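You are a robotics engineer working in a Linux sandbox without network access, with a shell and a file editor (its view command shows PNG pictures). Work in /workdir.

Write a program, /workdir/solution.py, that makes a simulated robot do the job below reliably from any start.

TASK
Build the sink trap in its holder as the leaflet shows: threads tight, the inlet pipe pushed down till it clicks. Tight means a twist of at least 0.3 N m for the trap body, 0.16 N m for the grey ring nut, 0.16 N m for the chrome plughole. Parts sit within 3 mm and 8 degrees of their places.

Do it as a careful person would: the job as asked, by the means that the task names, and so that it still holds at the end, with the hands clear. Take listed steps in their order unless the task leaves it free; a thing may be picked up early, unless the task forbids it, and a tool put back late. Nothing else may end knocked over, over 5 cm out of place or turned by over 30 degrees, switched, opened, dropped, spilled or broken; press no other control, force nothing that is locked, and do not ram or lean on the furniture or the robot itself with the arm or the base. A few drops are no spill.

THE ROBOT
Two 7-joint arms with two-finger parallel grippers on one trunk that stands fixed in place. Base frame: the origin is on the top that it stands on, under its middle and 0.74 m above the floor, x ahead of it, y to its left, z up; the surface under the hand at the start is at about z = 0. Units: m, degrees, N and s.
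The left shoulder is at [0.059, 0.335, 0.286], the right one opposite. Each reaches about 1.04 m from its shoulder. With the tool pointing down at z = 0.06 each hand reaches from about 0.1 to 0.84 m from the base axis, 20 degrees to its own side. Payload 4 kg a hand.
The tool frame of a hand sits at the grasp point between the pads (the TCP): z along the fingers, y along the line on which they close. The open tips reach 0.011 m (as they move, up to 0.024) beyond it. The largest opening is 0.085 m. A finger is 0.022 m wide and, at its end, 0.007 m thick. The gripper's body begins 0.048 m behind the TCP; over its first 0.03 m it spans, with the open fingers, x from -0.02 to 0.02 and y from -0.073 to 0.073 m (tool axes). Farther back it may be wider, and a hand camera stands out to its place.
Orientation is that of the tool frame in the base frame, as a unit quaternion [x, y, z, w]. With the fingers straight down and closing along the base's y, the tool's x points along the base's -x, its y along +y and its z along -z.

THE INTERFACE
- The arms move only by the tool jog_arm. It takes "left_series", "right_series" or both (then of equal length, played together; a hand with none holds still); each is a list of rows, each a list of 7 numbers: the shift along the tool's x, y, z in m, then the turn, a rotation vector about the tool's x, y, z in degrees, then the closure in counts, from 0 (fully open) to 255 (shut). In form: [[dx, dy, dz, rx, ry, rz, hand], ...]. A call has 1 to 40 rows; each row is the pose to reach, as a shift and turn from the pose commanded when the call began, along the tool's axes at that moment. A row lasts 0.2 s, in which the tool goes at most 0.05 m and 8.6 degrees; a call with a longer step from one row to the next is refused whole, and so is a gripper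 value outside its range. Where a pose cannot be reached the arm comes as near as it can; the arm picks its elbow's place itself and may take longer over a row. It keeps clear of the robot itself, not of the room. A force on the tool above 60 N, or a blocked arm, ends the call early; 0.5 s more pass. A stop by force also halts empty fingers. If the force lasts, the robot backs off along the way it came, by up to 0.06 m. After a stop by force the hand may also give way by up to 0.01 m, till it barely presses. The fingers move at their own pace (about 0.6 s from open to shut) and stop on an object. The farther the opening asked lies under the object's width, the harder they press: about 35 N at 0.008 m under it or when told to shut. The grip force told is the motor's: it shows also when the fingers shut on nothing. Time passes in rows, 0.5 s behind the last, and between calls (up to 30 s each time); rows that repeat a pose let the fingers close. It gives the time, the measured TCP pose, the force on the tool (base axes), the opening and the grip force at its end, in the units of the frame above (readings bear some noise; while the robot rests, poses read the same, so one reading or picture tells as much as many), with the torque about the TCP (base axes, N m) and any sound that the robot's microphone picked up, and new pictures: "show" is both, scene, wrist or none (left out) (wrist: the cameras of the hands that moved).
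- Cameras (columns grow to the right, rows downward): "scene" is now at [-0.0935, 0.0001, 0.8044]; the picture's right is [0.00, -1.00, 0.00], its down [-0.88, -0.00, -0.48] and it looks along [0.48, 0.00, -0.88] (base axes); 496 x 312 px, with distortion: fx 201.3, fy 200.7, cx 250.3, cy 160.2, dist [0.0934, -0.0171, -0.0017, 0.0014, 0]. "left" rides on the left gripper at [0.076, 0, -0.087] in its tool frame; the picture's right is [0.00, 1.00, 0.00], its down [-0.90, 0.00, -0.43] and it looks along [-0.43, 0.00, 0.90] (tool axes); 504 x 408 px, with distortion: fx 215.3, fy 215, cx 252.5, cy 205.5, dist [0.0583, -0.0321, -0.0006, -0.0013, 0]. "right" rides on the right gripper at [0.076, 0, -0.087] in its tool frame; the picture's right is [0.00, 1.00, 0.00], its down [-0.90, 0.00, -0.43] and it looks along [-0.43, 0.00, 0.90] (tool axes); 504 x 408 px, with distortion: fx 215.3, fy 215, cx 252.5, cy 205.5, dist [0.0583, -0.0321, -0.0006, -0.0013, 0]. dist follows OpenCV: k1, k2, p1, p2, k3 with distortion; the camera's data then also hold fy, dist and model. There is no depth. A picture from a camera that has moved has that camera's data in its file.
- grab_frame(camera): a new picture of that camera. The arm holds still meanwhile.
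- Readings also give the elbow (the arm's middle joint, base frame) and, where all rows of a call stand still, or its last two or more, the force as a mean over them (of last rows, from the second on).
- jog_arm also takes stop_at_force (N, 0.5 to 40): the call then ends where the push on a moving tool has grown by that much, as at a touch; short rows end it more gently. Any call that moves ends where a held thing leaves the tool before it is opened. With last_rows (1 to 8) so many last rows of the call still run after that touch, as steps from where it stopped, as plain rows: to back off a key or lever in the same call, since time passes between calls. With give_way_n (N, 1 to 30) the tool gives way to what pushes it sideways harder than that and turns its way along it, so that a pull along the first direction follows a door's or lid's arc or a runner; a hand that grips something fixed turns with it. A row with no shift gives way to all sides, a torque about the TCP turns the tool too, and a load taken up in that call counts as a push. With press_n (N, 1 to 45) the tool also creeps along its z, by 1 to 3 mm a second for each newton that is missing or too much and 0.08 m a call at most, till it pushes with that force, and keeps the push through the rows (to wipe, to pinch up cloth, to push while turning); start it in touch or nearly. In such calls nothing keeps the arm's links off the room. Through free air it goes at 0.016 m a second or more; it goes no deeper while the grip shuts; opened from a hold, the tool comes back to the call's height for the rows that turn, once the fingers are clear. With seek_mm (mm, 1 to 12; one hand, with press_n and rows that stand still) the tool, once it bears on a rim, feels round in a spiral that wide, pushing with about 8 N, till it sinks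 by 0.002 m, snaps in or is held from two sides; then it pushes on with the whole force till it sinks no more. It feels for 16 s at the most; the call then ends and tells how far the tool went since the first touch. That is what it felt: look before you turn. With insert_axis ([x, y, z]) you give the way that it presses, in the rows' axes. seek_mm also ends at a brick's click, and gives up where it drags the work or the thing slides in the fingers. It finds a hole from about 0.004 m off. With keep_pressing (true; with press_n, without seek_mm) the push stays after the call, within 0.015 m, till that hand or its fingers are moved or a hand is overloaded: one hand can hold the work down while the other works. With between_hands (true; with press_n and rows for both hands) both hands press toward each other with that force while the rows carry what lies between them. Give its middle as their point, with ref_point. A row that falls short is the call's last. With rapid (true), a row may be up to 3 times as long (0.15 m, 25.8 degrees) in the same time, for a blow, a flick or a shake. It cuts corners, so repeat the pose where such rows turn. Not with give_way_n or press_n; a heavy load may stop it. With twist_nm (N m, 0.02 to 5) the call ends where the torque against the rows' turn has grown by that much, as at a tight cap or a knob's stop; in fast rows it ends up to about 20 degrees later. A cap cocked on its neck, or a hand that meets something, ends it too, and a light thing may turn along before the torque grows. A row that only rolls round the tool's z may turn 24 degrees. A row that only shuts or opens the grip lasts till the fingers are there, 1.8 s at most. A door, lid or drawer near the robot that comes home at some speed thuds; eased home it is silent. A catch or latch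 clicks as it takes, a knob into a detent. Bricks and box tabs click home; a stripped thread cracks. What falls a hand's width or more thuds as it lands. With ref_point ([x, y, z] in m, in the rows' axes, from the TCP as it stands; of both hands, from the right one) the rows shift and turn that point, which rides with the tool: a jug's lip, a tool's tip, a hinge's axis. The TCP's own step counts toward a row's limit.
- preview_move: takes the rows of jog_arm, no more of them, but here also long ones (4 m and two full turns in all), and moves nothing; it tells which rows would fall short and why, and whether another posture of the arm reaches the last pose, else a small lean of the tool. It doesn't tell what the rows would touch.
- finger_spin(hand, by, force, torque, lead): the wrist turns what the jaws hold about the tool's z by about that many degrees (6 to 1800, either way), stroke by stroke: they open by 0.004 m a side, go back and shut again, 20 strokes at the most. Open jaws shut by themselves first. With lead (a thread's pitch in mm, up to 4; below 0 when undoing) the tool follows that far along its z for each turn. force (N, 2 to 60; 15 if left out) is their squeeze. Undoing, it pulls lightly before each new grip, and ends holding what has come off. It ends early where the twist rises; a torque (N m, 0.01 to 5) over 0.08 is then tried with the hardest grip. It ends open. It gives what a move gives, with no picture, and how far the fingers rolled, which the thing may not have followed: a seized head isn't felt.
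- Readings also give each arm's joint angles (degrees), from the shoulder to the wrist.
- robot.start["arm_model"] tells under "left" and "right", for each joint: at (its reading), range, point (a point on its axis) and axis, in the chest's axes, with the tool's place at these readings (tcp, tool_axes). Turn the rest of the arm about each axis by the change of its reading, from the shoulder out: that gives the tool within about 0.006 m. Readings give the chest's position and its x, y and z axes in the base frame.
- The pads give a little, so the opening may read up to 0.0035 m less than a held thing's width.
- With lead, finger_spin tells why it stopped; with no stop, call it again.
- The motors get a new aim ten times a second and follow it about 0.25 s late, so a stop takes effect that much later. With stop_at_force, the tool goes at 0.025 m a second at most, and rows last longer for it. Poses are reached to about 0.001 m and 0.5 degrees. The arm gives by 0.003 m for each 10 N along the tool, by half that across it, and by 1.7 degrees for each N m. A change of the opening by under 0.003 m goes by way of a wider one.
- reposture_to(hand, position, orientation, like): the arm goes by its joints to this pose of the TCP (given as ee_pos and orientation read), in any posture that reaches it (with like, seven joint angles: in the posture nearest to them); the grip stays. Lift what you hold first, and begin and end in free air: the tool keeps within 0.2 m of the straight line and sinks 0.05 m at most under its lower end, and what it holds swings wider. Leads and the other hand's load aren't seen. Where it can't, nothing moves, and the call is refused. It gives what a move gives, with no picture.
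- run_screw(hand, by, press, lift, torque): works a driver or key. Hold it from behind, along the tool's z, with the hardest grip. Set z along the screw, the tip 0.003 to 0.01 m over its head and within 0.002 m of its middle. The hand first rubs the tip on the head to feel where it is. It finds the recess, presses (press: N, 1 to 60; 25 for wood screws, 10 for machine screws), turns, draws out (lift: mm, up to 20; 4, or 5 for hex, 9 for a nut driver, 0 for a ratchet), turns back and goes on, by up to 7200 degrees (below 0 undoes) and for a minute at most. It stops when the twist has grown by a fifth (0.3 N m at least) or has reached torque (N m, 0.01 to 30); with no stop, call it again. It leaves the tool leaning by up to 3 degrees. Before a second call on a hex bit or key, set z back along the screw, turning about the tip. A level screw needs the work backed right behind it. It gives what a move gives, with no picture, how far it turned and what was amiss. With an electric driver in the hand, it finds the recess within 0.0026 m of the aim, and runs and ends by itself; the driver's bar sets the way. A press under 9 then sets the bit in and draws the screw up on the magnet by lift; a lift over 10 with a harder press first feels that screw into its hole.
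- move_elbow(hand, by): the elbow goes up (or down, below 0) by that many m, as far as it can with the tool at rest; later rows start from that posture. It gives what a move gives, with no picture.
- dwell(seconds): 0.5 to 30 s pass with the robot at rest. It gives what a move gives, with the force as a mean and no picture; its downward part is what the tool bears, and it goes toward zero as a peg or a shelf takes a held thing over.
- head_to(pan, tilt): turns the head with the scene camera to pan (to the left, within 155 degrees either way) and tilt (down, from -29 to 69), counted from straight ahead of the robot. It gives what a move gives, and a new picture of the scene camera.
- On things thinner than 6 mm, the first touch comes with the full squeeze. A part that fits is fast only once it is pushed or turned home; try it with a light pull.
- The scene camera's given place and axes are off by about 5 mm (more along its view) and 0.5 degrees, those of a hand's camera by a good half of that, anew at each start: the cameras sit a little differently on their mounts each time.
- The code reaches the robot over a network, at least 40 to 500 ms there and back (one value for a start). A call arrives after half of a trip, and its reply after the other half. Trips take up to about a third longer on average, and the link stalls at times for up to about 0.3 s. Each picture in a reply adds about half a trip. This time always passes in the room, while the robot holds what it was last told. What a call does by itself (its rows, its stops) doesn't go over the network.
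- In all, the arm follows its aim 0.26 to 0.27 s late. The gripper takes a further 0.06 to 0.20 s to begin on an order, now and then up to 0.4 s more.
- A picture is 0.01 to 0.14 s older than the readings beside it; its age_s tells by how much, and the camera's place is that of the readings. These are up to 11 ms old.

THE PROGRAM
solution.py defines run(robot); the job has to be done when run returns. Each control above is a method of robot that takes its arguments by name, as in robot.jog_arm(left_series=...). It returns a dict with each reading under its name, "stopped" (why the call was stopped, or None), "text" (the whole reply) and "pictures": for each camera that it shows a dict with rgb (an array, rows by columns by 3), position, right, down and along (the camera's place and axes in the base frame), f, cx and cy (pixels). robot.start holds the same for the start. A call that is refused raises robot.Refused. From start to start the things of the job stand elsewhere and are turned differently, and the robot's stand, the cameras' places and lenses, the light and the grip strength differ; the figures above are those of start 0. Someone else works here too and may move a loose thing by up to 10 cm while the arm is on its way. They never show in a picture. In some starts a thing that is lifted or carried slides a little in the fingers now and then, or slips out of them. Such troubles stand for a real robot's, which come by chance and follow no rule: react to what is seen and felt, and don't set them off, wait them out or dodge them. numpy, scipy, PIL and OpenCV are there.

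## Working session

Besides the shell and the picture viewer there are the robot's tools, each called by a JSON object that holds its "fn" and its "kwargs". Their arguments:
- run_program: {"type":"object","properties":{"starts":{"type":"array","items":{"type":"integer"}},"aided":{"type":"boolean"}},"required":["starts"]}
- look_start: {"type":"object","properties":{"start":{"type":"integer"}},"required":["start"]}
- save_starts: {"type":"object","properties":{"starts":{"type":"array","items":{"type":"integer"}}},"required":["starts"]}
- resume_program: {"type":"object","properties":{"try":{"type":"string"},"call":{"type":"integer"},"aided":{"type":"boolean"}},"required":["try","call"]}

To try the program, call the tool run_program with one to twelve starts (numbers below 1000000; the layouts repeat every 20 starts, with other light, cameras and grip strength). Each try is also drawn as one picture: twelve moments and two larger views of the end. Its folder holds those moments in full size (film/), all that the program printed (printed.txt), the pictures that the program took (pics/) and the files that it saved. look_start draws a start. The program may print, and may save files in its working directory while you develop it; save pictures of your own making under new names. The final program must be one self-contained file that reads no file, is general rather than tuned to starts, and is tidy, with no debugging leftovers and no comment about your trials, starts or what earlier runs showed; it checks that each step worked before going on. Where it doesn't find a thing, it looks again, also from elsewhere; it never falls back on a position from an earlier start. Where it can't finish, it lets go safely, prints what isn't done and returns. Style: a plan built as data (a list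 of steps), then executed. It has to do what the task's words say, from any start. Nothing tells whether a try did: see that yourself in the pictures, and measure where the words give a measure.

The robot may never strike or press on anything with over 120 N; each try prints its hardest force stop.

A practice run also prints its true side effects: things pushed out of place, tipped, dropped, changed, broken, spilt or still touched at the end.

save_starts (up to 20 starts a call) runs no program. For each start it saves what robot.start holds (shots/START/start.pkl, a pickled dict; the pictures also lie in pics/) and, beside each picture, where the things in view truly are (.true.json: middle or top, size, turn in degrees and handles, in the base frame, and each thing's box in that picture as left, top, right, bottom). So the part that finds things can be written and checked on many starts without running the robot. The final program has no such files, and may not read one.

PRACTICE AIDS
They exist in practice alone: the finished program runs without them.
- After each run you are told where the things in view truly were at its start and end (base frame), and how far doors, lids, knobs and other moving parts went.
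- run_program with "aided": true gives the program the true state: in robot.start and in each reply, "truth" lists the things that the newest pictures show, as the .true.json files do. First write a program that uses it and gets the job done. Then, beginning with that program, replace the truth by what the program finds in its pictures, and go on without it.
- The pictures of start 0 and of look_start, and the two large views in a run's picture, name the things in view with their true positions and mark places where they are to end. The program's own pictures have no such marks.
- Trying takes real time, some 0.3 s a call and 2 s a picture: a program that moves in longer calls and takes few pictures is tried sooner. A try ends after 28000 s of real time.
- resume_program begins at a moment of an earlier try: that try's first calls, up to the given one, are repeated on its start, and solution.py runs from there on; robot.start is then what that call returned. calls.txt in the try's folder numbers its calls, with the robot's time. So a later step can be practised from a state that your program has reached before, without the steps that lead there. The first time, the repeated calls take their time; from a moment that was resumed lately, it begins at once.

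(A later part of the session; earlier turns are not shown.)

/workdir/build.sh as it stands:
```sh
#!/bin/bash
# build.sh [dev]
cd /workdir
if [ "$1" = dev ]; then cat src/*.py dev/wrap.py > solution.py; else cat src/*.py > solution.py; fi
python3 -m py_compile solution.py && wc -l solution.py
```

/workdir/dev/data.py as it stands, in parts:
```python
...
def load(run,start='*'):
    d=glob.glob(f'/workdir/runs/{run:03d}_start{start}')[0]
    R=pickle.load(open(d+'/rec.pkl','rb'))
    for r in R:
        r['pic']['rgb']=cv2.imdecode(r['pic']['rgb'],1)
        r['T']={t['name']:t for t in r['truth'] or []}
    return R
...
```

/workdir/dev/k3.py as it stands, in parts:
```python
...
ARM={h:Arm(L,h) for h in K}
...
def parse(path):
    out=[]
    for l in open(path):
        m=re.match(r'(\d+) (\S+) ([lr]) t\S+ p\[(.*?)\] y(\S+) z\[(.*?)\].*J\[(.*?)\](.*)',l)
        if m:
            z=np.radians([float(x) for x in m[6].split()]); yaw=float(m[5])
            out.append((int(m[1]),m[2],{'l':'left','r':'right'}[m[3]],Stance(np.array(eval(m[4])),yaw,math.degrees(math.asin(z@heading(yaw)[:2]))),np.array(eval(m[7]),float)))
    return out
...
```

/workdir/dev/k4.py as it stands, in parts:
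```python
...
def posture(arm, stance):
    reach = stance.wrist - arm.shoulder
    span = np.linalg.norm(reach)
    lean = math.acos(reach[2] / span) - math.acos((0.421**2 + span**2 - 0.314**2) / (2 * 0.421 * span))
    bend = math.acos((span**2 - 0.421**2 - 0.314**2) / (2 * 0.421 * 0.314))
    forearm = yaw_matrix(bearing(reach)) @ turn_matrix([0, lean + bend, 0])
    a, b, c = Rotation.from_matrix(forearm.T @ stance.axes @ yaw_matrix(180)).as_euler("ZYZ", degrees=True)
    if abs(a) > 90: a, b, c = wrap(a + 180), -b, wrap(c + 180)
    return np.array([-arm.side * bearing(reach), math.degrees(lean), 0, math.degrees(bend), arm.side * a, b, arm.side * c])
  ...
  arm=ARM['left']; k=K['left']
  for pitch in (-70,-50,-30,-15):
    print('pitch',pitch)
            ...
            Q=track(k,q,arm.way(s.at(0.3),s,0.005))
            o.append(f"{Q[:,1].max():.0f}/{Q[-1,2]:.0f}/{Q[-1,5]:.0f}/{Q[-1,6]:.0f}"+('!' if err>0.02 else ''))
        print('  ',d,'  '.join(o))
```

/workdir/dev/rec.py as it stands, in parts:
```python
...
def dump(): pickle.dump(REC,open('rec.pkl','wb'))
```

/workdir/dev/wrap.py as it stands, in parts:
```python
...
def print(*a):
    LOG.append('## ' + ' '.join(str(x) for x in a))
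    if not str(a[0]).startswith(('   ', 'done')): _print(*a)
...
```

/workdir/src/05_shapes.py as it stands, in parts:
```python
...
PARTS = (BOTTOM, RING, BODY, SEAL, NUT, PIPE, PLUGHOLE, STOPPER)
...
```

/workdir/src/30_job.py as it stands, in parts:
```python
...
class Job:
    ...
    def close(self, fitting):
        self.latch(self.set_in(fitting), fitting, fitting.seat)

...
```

```bash
cd /workdir/dev && ../build.sh && python3 k4.py; nproc
```

```text
1463 solution.py
pitch -70
   0.27 71/1/-95/-0  71/-0/-95/-4  71/-1/-93/-9  71/-1/-89/-16  71/0/-80/-23  85/45/16/-175  71/2/-90/16
   0.33 68/1/-82/-0  68/-1/-82/-1  68/-2/-81/-3  68/-1/-79/-7  68/1/-74/-12  75/34/34/-175  68/3/-80/7
   0.4 67/0/-68/-0  67/-2/-69/2  67/-3/-70/4  67/-1/-70/2  67/1/-68/1  67/3/67/-175  67/2/-70/-3
   0.48 69/0/-54/-0  69/-5/-55/8  69/-5/-58/12  69/-1/-60/13  69/3/63/-164  69/2/72/-163  69/2/-61/-14
pitch -50
   0.27 54/-2/-63/2  57/-20/-67/16  55/-13/67/-175  57/-20/72/-175  60/-30/80/-175  54/10/41/-175  56/22/72/175
   0.33 52/-1/-51/1  57/-26/57/-155  54/-14/56/-168  53/-7/55/-175  53/-5/54/-175  52/8/44/-175  52/7/55/175
   0.4 53/-1/-39/1  64/48/-44/-59  54/-12/45/-162  53/-1/43/-168  53/6/42/-167  53/5/49/-165  53/1/44/168
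   0.48 57/-1/-27/1  61/33/-28/-47  73/59/-28/-95  57/10/30/-157  57/10/39/-148  57/4/55/-150  57/-9/30/157
pitch -30
   0.27 39/-3/-30/4  41/24/-31/-30  52/55/-38/-75  39/-5/32/-175  39/1/29/-175  40/15/21/-175  39/5/32/175
   0.33 40/-2/-20/2  41/15/-20/-25  45/37/-21/-64  53/55/-21/-109  42/23/13/-161  40/11/27/-154  56/-54/-22/113
   0.4 43/-1/-10/2  43/11/-9/-22  45/25/-8/-56  47/32/-1/-97  44/18/18/-126  43/8/35/-141  48/-31/-1/100
   0.48 48/-0/1/1  48/7/2/-20  49/15/5/-50  49/18/13/-83  48/11/28/-110  48/5/44/-131  50/-17/13/85
pitch -15
   0.27 33/-1/-8/3  32/6/-7/-16  33/15/-7/-44  34/23/-4/-77  34/22/3/-110  33/14/12/-135  35/-23/-4/82
   0.33 35/-0/1/2  35/4/1/-15  35/10/2/-39  35/14/6/-69  35/13/12/-100  35/9/21/-126  36/-14/6/73
   0.4 39/-0/10/1  39/2/10/-14  39/6/12/-36  39/8/15/-63  39/8/22/-92  39/5/30/-120  39/-8/15/66
   0.48 45/-0/20/1  45/1/20/-13  44/3/22/-33  44/5/25/-59  44/5/32/-87  44/3/39/-115  45/-5/26/60
2
```

```bash
cd /workdir/dev && sed -i 's/    if abs(a) > 90: a, b, c/    if stance.pitch < -20: a, b, c/; s/for pitch in (-70,-50,-30,-15)/for pitch in (-78,-70,-55,-45,-35)/; s/{Q\[-1,5\]:.0f}/{Q[-1,4]:.0f}\/{Q[-1,5]:.0f}/' k4.py && python3 k4.py; cat k3.py | head -40
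```

```text
pitch -78
   0.27 78/1/1/-106/-0  78/1/-9/-105/-5  78/0/-24/-103/-12  78/0/-43/-98/-19  78/1/-66/-88/-26  78/1/-93/-74/-28  78/1/45/-98/19
   0.33 74/1/1/-93/-0  74/0/-9/-92/-3  74/0/-24/-91/-6  74/0/-43/-88/-10  74/1/-67/-83/-14  74/1/-96/-75/-15  74/1/44/-89/9
   0.4 73/1/1/-79/-1  73/-0/-9/-79/-0  73/-1/-24/-79/-0  73/0/-44/-79/-1  73/1/-70/-77/-1  73/1/-100/-77/-1  73/1/45/-80/-0
   0.48 74/0/1/-65/-1  74/-1/-10/-65/3  74/-2/-26/-67/7  74/0/-47/-69/10  74/2/-74/-72/12  74/1/-103/-79/13  74/1/48/-70/-11
pitch -70
   0.27 71/1/1/-95/-0  71/-0/-8/-95/-4  71/-1/-22/-93/-9  71/-1/-41/-89/-16  71/0/-63/-80/-23  71/1/-90/-67/-27  71/2/43/-90/16
   0.33 68/1/1/-82/-0  68/-1/-9/-82/-1  68/-2/-23/-81/-3  68/-1/-42/-79/-7  68/1/-66/-74/-12  68/2/-95/-67/-12  68/3/43/-80/7
   0.4 67/0/1/-68/-0  67/-2/-9/-69/2  67/-3/-24/-70/4  67/-1/-45/-70/2  67/1/-70/-68/1  67/2/-101/-68/2  67/2/46/-70/-3
   0.48 69/0/1/-54/-0  69/-5/-11/-55/8  69/-5/-28/-58/12  69/-1/-50/-60/13  69/3/-77/-63/15  69/2/-106/-72/16  69/2/51/-61/-14
pitch -55
   0.27 58/0/1/-72/-0  59/-9/-10/-73/6  59/-9/-23/-74/1  58/-5/-39/-71/-9  58/-1/-60/-63/-17  58/3/-87/-52/-21  58/7/42/-71/8
   0.33 56/-0/1/-59/0  58/-15/-14/-62/14  57/-12/-27/-63/9  56/-5/-43/-61/0  56/1/-67/-56/-5  56/4/-97/-51/-4  56/6/45/-61/-1
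   0.4 56/-0/1/-47/0  60/-24/-20/-52/27  58/-14/-31/-53/17  57/-3/-49/-51/10  56/4/-76/-49/9  56/4/-107/-53/11  56/4/51/-52/-10
   0.48 60/-8/175/34/-170  72/52/-156/38/111  60/-10/-38/-41/24  59/3/-60/-40/21  59/7/-89/-45/26  59/4/-115/-58/26  59/-3/61/-40/-21
pitch -45
   0.27 50/-10/175/55/-171  52/-19/-18/-58/16  51/-14/-27/-59/7  50/-7/-42/-56/-3  50/-1/-61/-50/-12  50/5/-89/-40/-14  50/8/44/-56/3
   0.33 49/-8/175/43/-171  56/41/-159/47/133  50/-12/-31/-48/12  49/-4/-47/-46/5  49/3/-70/-42/1  49/7/-103/-40/4  49/5/49/-46/-5
   0.4 51/-6/175/32/-172  54/31/-163/33/140  68/60/-143/36/92  50/3/-55/-35/14  50/9/-85/-35/18  50/6/-115/-44/20  50/-3/57/-35/-14
   0.48 54/-1/-175/20/-175  56/22/-165/20/146  63/45/-144/19/100  56/22/-71/-16/24  54/12/-104/-33/40  54/5/-124/-51/34  57/-22/74/-16/-25
pitch -35
   0.27 42/-1/-175/38/-175  46/34/-158/41/142  43/-13/-32/-42/11  43/-7/-46/-40/2  42/1/-65/-35/-5  42/11/-96/-27/-4  42/8/48/-41/-2
   0.33 43/-1/-175/28/-175  44/22/-165/28/151  53/50/-142/31/106  43/1/-52/-29/9  43/12/-78/-25/10  43/10/-114/-30/17  43/-2/54/-29/-10
   0.4 45/-1/-175/17/-175  46/15/-167/17/154  50/35/-148/16/115  55/48/-120/13/66  46/19/-106/-20/38  45/8/-127/-37/32  58/-47/119/12/-63
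   0.48 50/-0/-175/6/-175  50/10/-169/5/157  51/22/-152/2/122  52/25/-131/-8/83  50/13/-125/-28/60  50/5/-135/-46/44  53/-24/130/-9/-82
import sys,re,pickle; sys.path.insert(0,'/workdir/dev')
from vis import *
Rot=Rotation
exec(open('/workdir/dev/kin.py').read())
np.set_printoptions(precision=3,suppress=True,linewidth=150)
st=pickle.load(open('/workdir/shots/0/start.pkl','rb'))
K={h:Kin(st,h) for h in('left','right')}
class L: reading=dict(st)
ARM={h:Arm(L,h) for h in K}
def track(k,q,stances,W=np.ones(7),sub=2):
    q=np.array(q,float); Q=[]
    for s in stances:
        for it in range(sub):
            t,Rt,pts,axs=k.fk(q)
            e=np.r_[s.position-t,0.3*Rot.from_matrix(s.axes@Rt.T).as_rotvec()]
            J=np.vstack([np.cross(axs,t-pts).T,0.3*axs.T])*W
            q=np.clip(q+np.degrees(W*(J.T@np.linalg.solve(J@J.T+1e-4*np.eye(6),e))),k.rng[:,0],k.rng[:,1])
        Q.append(q)
    return np.array(Q)
def parse(path):
    out=[]
    for l in open(path):
        m=re.match(r'(\d+) (\S+) ([lr]) t\S+ p\[(.*?)\] y(\S+) z\[(.*?)\].*J\[(.*?)\](.*)',l)
        if m:
            z=np.radians([float(x) for x in m[6].split()]); yaw=float(m[5])
            out.append((int(m[1]),m[2],{'l':'left','r':'right'}[m[3]],Stance(np.array(eval(m[4])),yaw,math.degrees(math.asin(z@heading(yaw)[:2]))),np.array(eval(m[7]),float)))
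    return out
if __name__=='__main__':
    k=K['right']; print(k.rng.T); print(k.fk(np.zeros(7)))
    print(K['left'].fk(np.zeros(7))[3])
    P=parse('/workdir/runs/033_start20/log.txt'); n=0
    for a,b in zip(P,P[1:]):
        if a[2]==b[2] and b[1].endswith('/move') and np.abs(a[4]-b[4]).max()>25 and 300<b[0]<460:
            q=track(K[a[2]],a[4],ARM[a[2]].way(a[3],b[3],0.01))[-1]
            print(b[0],a[4].astype(int),b[4].astype(int),q.round().astype(int)); n+=1
            if n>16: break
```

```bash
cd /workdir && cat > dev/t10.py <<'E'
import sys,time; sys.path.insert(0,'/workdir/dev')
from zoom import *
import pickle
# collect groups of close views with truth
G=[]
for run,start in ((33,20),(33,25),(32,21)):
    R=load(run,start); cur=[]
    for i,r in enumerate(R):
        if 'look_closely' in r['tag']: cur.append(i)
        elif cur:
            G.append((run,start,cur,[R[j] for j in cur])); cur=[]
out=[];seen=set()
for run,start,idx,rs in G:
    if len(idx)>3: continue
    T={}
    for r in rs: T.update(r['T'])
    c=np.mean([r['read'][r['cam']+'_ee_pos'] for r in rs],axis=0)
    P={s.name:s for s in PARTS}
    near=sorted((np.linalg.norm(np.array(t['centre'])[:2]-c[:2]),n) for n,t in T.items() if n in P)
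    part=rs[0]['part']; t=T.get(part)
    key=(start,part,t and tuple(np.round(t['centre'],2)),t and t.get('tilt'), None if t else tuple(c.round(2)))
    if key in seen: continue
    seen.add(key)
    print(len(out),run,start,idx,part,t and (t['centre'],t.get('tilt')),c.round(3),near[:1])
    out.append((run,start,idx,part,t,c,rs))
pickle.dump(out,open('/workdir/dev/close.pkl','wb'))
E
python3 dev/t10.py; cat dev/zoom.py | head -30
```

```text
0 33 20 [23] inlet pipe ([0.179, -0.251, 0.036], 0) [ 0.236 -0.271  0.106] [(np.float64(0.05479945255201004), 'chrome plughole')]
1 33 20 [72, 73, 74] trap body ([0.491, 0.279, 0.036], 180) [0.482 0.274 0.104] [(np.float64(0.010360448295749052), 'trap body')]
2 33 20 [121, 122, 123] trap body ([0.504, 0.249, 0.025], 93) [0.52  0.267 0.105] [(np.float64(0.023758904763384114), 'trap body')]
3 33 20 [190, 191, 192] chrome plughole ([0.396, 0.229, 0.014], 0) [0.402 0.227 0.105] [(np.float64(0.0067225160633665485), 'chrome plughole')]
4 33 20 [199, 200, 201] grey ring nut ([0.186, -0.06, 0.009], 180) [ 0.189 -0.056  0.105] [(np.float64(0.004707558933365701), 'grey ring nut')]
5 33 20 [252, 253, 254] grey ring nut ([0.222, -0.143, 0.009], 180) [ 0.226 -0.132  0.177] [(np.float64(0.011684842983778398), 'grey ring nut')]
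6 33 20 [291, 292, 293] red seal None [ 0.359 -0.303  0.105] []
7 33 20 [300, 301, 302] red seal None [ 0.433 -0.392  0.308] []
8 33 20 [341, 342, 343] red seal None [ 0.426 -0.385  0.306] []
9 33 20 [349, 350, 351] red seal None [ 0.425 -0.385  0.31 ] []
10 33 20 [381, 382, 383] black sealing ring None [0.27  0.058 0.318] []
11 33 20 [388, 389, 390] black sealing ring None [0.276 0.015 0.105] []
12 33 20 [396, 397, 398] black sealing ring None [0.268 0.003 0.105] []
13 33 20 [404, 405, 406] black sealing ring None [0.268 0.002 0.105] []
14 33 25 [24, 25, 26] inlet pipe ([0.504, -0.481, 0.021], 81) [ 0.504 -0.467  0.105] [(np.float64(0.014340928220384592), 'inlet pipe')]
15 33 25 [41, 42, 43] inlet pipe ([0.486, -0.42, 0.036], 0) [ 0.483 -0.415  0.314] [(np.float64(0.00561080307185265), 'inlet pipe')]
16 33 25 [80, 81, 82] inlet pipe ([0.484, -0.421, 0.036], 0) [ 0.481 -0.416  0.315] [(np.float64(0.005733430231739351), 'inlet pipe')]
17 33 25 [108, 109, 110] trap body ([0.464, 0.162, 0.036], 180) [0.468 0.144 0.105] [(np.float64(0.017981502841654933), 'trap body')]
18 33 25 [157, 158, 159] trap body ([0.513, 0.19, 0.031], 93) [0.536 0.183 0.105] [(np.float64(0.024329999771658117), 'trap body')]
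19 33 25 [166, 167, 168] trap body ([0.557, 0.123, 0.025], 93) [0.483 0.16  0.312] [(np.float64(0.08276561953962401), 'trap body')]
20 33 25 [175, 176, 177] trap body ([0.535, 0.153, 0.026], 93) [0.484 0.137 0.312] [(np.float64(0.05354078403941769), 'trap body')]
21 33 25 [188, 189] trap bottom ([0.161, 0.191, 0.03], 76) [0.183 0.187 0.331] [(np.float64(0.022671237284277182), 'trap bottom')]
22 33 25 [216, 217, 218] trap bottom ([0.211, 0.07, 0.026], 0) [0.212 0.075 0.105] [(np.float64(0.004896370537902979), 'trap bottom')]
23 33 25 [249, 250, 251] chrome plughole ([0.443, 0.34, 0.023], 63) [0.446 0.346 0.105] [(np.float64(0.006611269839364379), 'chrome plughole')]
24 33 25 [258, 259, 260] chrome plughole ([0.461, 0.279, 0.014], 0) [0.466 0.277 0.105] [(np.float64(0.004982190504408922), 'chrome plughole')]
25 33 25 [267, 268, 269] grey ring nut ([0.471, 0.022, 0.029], 90) [0.455 0.004 0.313] [(np.float64(0.023992521983132807), 'grey ring nut')]
26 33 25 [289, 290, 291] grey ring nut ([0.462, -0.024, 0.009], 0) [ 0.465 -0.027  0.105] [(np.float64(0.00461976430375209), 'grey ring nut')]
27 33 25 [297, 298, 299] blue stopper ([0.388, -0.328, 0.014], 0) [ 0.393 -0.327  0.105] [(np.float64(0.005335936864527365), 'blue stopper')]
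import sys; sys.path.insert(0,'/workdir/dev')
from vis import *
def shp(name): return next(s for s in PARTS if s.name==name)
def zoom(R,i,shape=None,half=75,scale=4,fit=True,overlay=True):
    r=R[i]; v=mkview(r,r['mount']); shape=shape or shp(r['part']); tp=truepose(shape,r['T'])
    p=refine(shape,tp,[v],ON_TABLE*[1,1,1,1,1,shape.period>0],(2,1.5,1,1)) if fit else tp
    print(i,r['tag'],shape.name,((p.foot-tp.foot)*1000).round(1),round(wrap(p.yaw-tp.yaw),1),round(p.score,2))
    return draw(v,[(shape,p)] if overlay else [],tp.foot+UP*shape.height*0.5,half,scale)
if __name__=='__main__':
    R=load(int(sys.argv[1]),sys.argv[2]); idx=[int(x) for x in sys.argv[3:]]
    cv2.imwrite('/workdir/pics/show.png',grid([zoom(R,i,half=70,scale=4,overlay=o) for o in (False,True) for i in idx],len(idx)))
```

```bash
cd /workdir && grep -n -B8 -A6 "PIC 41$" runs/033_start25/log.txt | cut -c1-220; grep -n -B6 -A6 "PIC 381$" runs/033_start20/log.txt | cut -c1-220
```

```text
135-123 trials/trial/search/<lambda>/look_round/rise/move r t268.3 p[0.4748, -0.4233, 0.2995] y-160.0 z[41.6 15.1] F[0.4, 0.0, 0.0] T[0.02, -0.02, 0.0] g0.0622/0.0 J[-101, 55, -109, 127, -115, -33, 162] 
136-124 trials/trial/search/<lambda>/look_round/travel/move r t272.3 p[0.4865, -0.4196, 0.301] y98.8 z[-0.1 -0.2] F[0.4, -0.5, -0.3] T[-0.01, 0.0, -0.02] g0.085/0.1 J[-50, 29, -61, 84, -154, -81, 87] 
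137-125 trials/trial/search/<lambda>/look_round/look PIC 39
138-126 trials/trial/search/<lambda>/look_round/travel/move r t276.6 p[0.4859, -0.4191, 0.2989] y-136.3 z[ 0.2 -0.2] F[0.3, -0.2, -0.9] T[-0.01, 0.03, -0.02] g0.085/0.0 J[-48, 66, -118, 85, -114, -117, 175] right hand ou
139-127 trials/trial/search/<lambda>/look_round/look PIC 40
140-##    fallen inlet pipe [(array([ 0.49, -0.42,  0.  ]), 0, 0.78), (array([ 0.34, -0.45,  0.01]), 20, 0.05), (array([ 0.6 , -0.22,  0.01]), 60, 0.22), (array([ 0.56, -0.32,  0.07]), 180, 0.16), (array([ 0.56, -0.33,  
141-128 trials/trial/search/look_closely/travel/move r t280.8 p[0.4854, -0.4179, 0.299] y-136.0 z[ 0.2 -0.2] F[-0.6, 0.7, 0.9] T[0.01, 0.01, 0.02] g0.085/0.0 J[-48, 66, -118, 85, -114, -117, 176] right hand out of reach,
142-129 trials/trial/search/look_closely/glide r t281.8 p[0.4835, -0.4161, 0.3077] y-136.4 z[0.3 0.2] F[0.1, 0.8, -0.8] T[0.03, 0.01, -0.01] g0.085/0.0 J[-48, 66, -118, 84, -115, -118, 175] right hand out of reach, appro
143:130 trials/trial/search/look_closely/look PIC 41
144-131 trials/trial/search/look_closely/glide r t282.7 p[0.4839, -0.4149, 0.3124] y-136.4 z[0.2 0.3] F[0.5, 0.0, 0.6] T[-0.01, -0.01, -0.01] g0.085/0.1 J[-48, 65, -118, 84, -115, -118, 175] right hand out of reach, appr
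145-132 trials/trial/search/look_closely/look PIC 42
146-133 trials/trial/search/look_closely/glide r t283.8 p[0.4824, -0.4143, 0.3209] y-136.9 z[0.7 0.1] F[0.3, 0.1, -0.5] T[-0.03, -0.04, 0.01] g0.085/0.0 J[-48, 64, -119, 83, -115, -118, 175] right hand out of reach, appr
147-134 trials/trial/search/look_closely/look PIC 43
148-##    anyhow inlet pipe 0.73 [(5, 0.81), (19, 0.81), (20, 0.81), (21, 0.8), (144, 0.16), (163, 0.43), (161, 0.41), (161, 0.2), (164, 0.44)]
149-##    search inlet pipe [ 0.486 -0.42   0.   ] [ 0.479 -0.426  0.039] 19 43 0.81
1387-1227 trials/trial/search/<lambda>/look_round/look PIC 379
1388-1228 trials/trial/search/<lambda>/look_round/travel/move r t2809.7 p[0.2853, 0.1302, 0.2996] y-73.6 z[0.1 0.2] F[0.8, 0.7, 0.3] T[0.02, -0.06, 0.04] g0.0849/0.0 J[34, 66, -112, 69, -106, -117, 175] right hand out of
1389-1229 trials/trial/search/<lambda>/look_round/look PIC 380
1390-##    fallen black sealing ring [(array([ 0.27,  0.02, -0.  ]), 0, 0.6)]
1391-1230 trials/trial/search/look_closely/travel/move r t2812.3 p[0.2742, 0.0588, 0.2997] y-64.8 z[-0.   0.4] F[-0.1, -1.1, 1.2] T[-0.01, 0.01, 0.0] g0.0849/0.0 J[25, 66, -117, 84, -113, -117, 175] right hand out of rea
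1392-1231 trials/trial/search/look_closely/glide r t2813.4 p[0.2718, 0.059, 0.3093] y-65.3 z[-0.1  0.3] F[-0.1, 0.0, 0.9] T[0.0, 0.03, -0.03] g0.0849/0.0 J[25, 65, -117, 82, -114, -118, 175] right hand out of reach, appr
1393:1232 trials/trial/search/look_closely/look PIC 381
1394-1233 trials/trial/search/look_closely/glide r t2814.7 p[0.2697, 0.0581, 0.3181] y-65.3 z[-0.   0.8] F[-0.7, -0.1, -0.3] T[0.02, -0.01, 0.02] g0.0849/0.0 J[25, 64, -118, 82, -114, -118, 175] right hand out of reach, 
1395-1234 trials/trial/search/look_closely/look PIC 382
1396-1235 trials/trial/search/look_closely/glide r t2815.9 p[0.2677, 0.0571, 0.3261] y-65.8 z[-0.   0.8] F[-1.4, -0.9, -0.5] T[-0.02, -0.03, -0.01] g0.0849/0.0 J[25, 63, -118, 81, -115, -118, 175] right hand out of reach
1397-1236 trials/trial/search/look_closely/look PIC 383
1398-##    anyhow black sealing ring 0.55 [(8, 0.71), (16, 0.51), (48, 0.68), (59, 0.32)]
1399-##    search black sealing ring [0.286 0.131 0.   ] [0.275 0.017 0.002] 8 -46 0.71
```

```bash
cd /workdir/dev && cat > k5.py <<'E'
from k4 import *
for f in ('032_start25','032_start21'):
    P=parse(f'/workdir/runs/{f}/log.txt'); o=[]
    for n,tag,h,s,q in P:
        d=np.abs(q-posture(ARM[h],s))
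        if d.max()>30: o.append((n,tag[-40:],round(s.pitch),q.astype(int).tolist(),posture(ARM[h],s).round().astype(int).tolist()))
    print(f,len(P),len(o))
    for x in o[:25]: print(x)
E
python3 k5.py
```

```text
Traceback (most recent call last):
  File "/workdir/dev/k5.py", line 3, in <module>
    P=parse(f'/workdir/runs/{f}/log.txt'); o=[]
  File "/workdir/dev/k3.py", line 26, in parse
    out.append((int(m[1]),m[2],{'l':'left','r':'right'}[m[3]],Stance(np.array(eval(m[4])),yaw,math.degrees(math.asin(z@heading(yaw)[:2]))),np.array(eval(m[7]),float)))
                                                                                                           ~~~~~~~~~^^^^^^^^^^^^^^^^^^^^
ValueError: math domain error
```

```bash
cd /workdir/dev && sed -i 's/math.asin(z@heading(yaw)\[:2\])/math.asin(np.clip(z@heading(yaw)[:2],-1,1))/' k3.py && python3 k5.py
```

```text
032_start25 299 67
(4, 'survey/park/travel/rise/move', 0, [42, 30, 82, 93, -29, 84, -138], [-9, 15, 0, 91, 0, 75, -171])
(5, 'survey/park/travel/move', 0, [-15, 4, 46, 94, -3, 83, 92], [-56, 4, 0, 93, 0, 83, 86])
(7, 'survey/overview/travel/move', 0, [-30, -6, -26, 109, -2, 76, 94], [1, -6, 0, 110, 0, 76, 89])
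(9, 'survey/overview/travel/move', 0, [0, 17, -44, 89, 12, 79, 45], [33, 13, 0, 89, 0, 78, 57])
(11, 'survey/overview/travel/move', 0, [4, -6, -48, 107, -4, 77, 39], [59, -4, 0, 108, 0, 76, 31])
(17, 'survey/overview/travel/move', 0, [0, 17, -42, 89, 12, 78, 47], [32, 13, 0, 90, 0, 77, 58])
(19, 'survey/overview/travel/move', 0, [5, -6, -47, 107, -5, 77, 39], [59, -4, 0, 108, 0, 76, 31])
(21, 'survey/measure_holder/travel/move', 0, [14, 14, -33, 95, 8, 74, -115], [40, 12, 0, 95, 0, 73, -107])
(22, 'survey/measure_holder/move', 0, [15, 20, -32, 107, 13, 56, -120], [41, 18, 0, 107, 0, 55, -108])
(26, 'survey/measure_holder/move', 0, [-8, 34, -56, 119, 39, 47, -39], [33, 22, 0, 120, 0, 38, 0])
(28, 'survey/measure_holder/move', 0, [-13, 29, -64, 108, 30, 62, -30], [33, 16, 0, 109, 0, 55, 0])
(30, 'survey/measure_holder/move', 0, [-25, 49, -90, 106, 51, 79, 56], [25, 17, 0, 107, 0, 56, 108])
(32, 'survey/measure_holder/move', 0, [-18, 54, -81, 114, 59, 69, 45], [30, 25, 0, 115, 0, 40, 103])
(34, 'measure_holder/use/park/travel/rise/move', 0, [-23, 42, -96, 95, 42, 90, 58], [30, 11, 0, 96, 0, 73, 103])
(35, 'rvey/measure_holder/use/park/travel/move', 0, [-114, 40, -106, 90, 39, 99, 41], [-57, 4, 0, 92, 0, 83, 87])
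(37, 'survey/measure_holder/travel/move', 0, [36, 42, -37, 53, 24, 92, 92], [51, 38, 0, 53, 0, 89, 105])
(38, 'survey/measure_holder/move', 0, [33, 45, -36, 68, 26, 75, 88], [51, 41, 0, 68, 0, 71, 105])
(40, 'survey/measure_holder/move', 0, [37, 49, -34, 76, 28, 64, 82], [55, 44, 0, 75, 0, 60, 102])
(104, 'set_in/inspect/move', 0, [38, 49, -34, 78, 28, 62, 30], [56, 44, 0, 78, 0, 58, 50])
(111, 'ear_sweep/pick/take/approach/travel/move', 0, [-11, 8, -37, 101, 5, 73, 34], [22, 6, 0, 102, 0, 72, 38])
(114, 'clear_sweep/pick/take/move', 0, [-4, 26, -31, 120, 21, 39, 18], [21, 23, 0, 121, 0, 37, 39])
(116, 'clear_sweep/pick/take/settle/move', 0, [-4, 26, -31, 121, 21, 39, 18], [21, 23, 0, 121, 0, 37, 39])
(117, 'clear_sweep/pick/take/settle/move', 0, [-4, 26, -31, 121, 21, 39, 18], [21, 23, 0, 121, 0, 36, 39])
(118, 'clear_sweep/pick/take/settle/move', 0, [-4, 26, -31, 121, 21, 39, 18], [21, 23, 0, 121, 0, 36, 39])
(155, 'screw/drive/turn', 0, [34, 49, -42, 78, 34, 66, 79], [56, 43, 0, 77, 0, 60, 103])
032_start21 254 42
(1, 'survey/park/travel/rise/move', 0, [-35, 29, -68, 88, 27, 81, 145], [9, 15, 0, 90, 0, 75, 171])
(7, 'survey/overview/travel/move', 0, [-32, -6, -28, 109, -3, 77, 94], [1, -6, 0, 110, 0, 76, 88])
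(9, 'survey/overview/travel/move', 0, [-1, 18, -45, 88, 13, 79, 45], [32, 14, 0, 89, 0, 78, 58])
(11, 'survey/overview/travel/move', 0, [2, -6, -49, 108, -5, 76, 39], [59, -4, 0, 108, 0, 76, 31])
(17, 'survey/overview/travel/move', 0, [4, 17, -37, 88, 10, 79, 48], [32, 13, 0, 89, 0, 78, 57])
(19, 'survey/overview/travel/move', 0, [11, -5, -43, 108, -4, 76, 37], [59, -4, 0, 108, 0, 76, 31])
(26, 'survey/measure_holder/move', 0, [12, 38, -50, 107, 37, 52, -34], [45, 29, 0, 108, 0, 44, 0])
(28, 'survey/measure_holder/move', 0, [10, 34, -54, 96, 30, 66, -27], [45, 24, 0, 97, 0, 59, 0])
(30, 'survey/measure_holder/move', 0, [-4, 50, -79, 94, 50, 79, 63], [39, 25, 0, 95, 0, 60, 106])
(32, 'survey/measure_holder/move', 0, [2, 54, -73, 102, 56, 69, 53], [43, 31, 0, 103, 0, 46, 102])
(34, 'measure_holder/use/park/travel/rise/move', 0, [0, 42, -84, 84, 42, 91, 64], [43, 19, 0, 85, 0, 76, 102])
(35, 'rvey/measure_holder/use/park/travel/move', 0, [-116, 30, -95, 90, 30, 93, 52], [-56, 5, 0, 92, 0, 84, 86])
(37, 'survey/measure_holder/travel/move', 0, [19, 30, -41, 76, 19, 82, 90], [43, 25, 0, 77, 0, 79, 106])
(38, 'survey/measure_holder/move', 0, [18, 35, -40, 88, 23, 66, 86], [43, 29, 0, 88, 0, 63, 106])
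(40, 'survey/measure_holder/move', 0, [23, 40, -37, 96, 28, 54, 79], [46, 34, 0, 96, 0, 50, 103])
(111, 'screw/set_in/offer/carry', 0, [76, 37, 43, 96, -28, 59, -64], [50, 32, 0, 94, 0, 54, -89])
(113, 'screw/set_in/offer/settle/move', 0, [76, 37, 42, 96, -29, 58, -64], [50, 33, 0, 94, 0, 53, -90])
(114, 'ew/set_in/offer/seat/<lambda>/lower/move', 0, [76, 38, 42, 97, -29, 57, -63], [50, 34, 0, 95, 0, 51, -90])
(115, 'screw/set_in/release/set_fingers', 0, [76, 38, 42, 97, -29, 57, -63], [50, 34, 0, 95, 0, 51, -90])
(116, 'screw/set_in/inspect/rise/move', 0, [77, 34, 44, 94, -26, 63, -66], [50, 30, 0, 92, 0, 58, -90])
(117, 'screw/set_in/inspect/move', 0, [70, 32, 32, 94, -19, 60, -32], [50, 30, 0, 92, 0, 57, -50])
(121, 'screw/drive/regrip/swing', 0, [77, 38, 44, 98, -31, 57, -75], [50, 33, 0, 95, 0, 51, -103])
(122, 'screw/drive/regrip/set_fingers', 0, [77, 38, 44, 98, -31, 57, -75], [50, 33, 0, 95, 0, 51, -103])
(124, 'screw/drive/regrip/swing', 0, [73, 37, 37, 98, -26, 54, -79], [50, 34, 0, 95, 0, 51, -103])
(125, 'screw/drive/regrip/set_fingers', 0, [73, 37, 37, 98, -26, 54, -79], [50, 34, 0, 95, 0, 51, -103])
```

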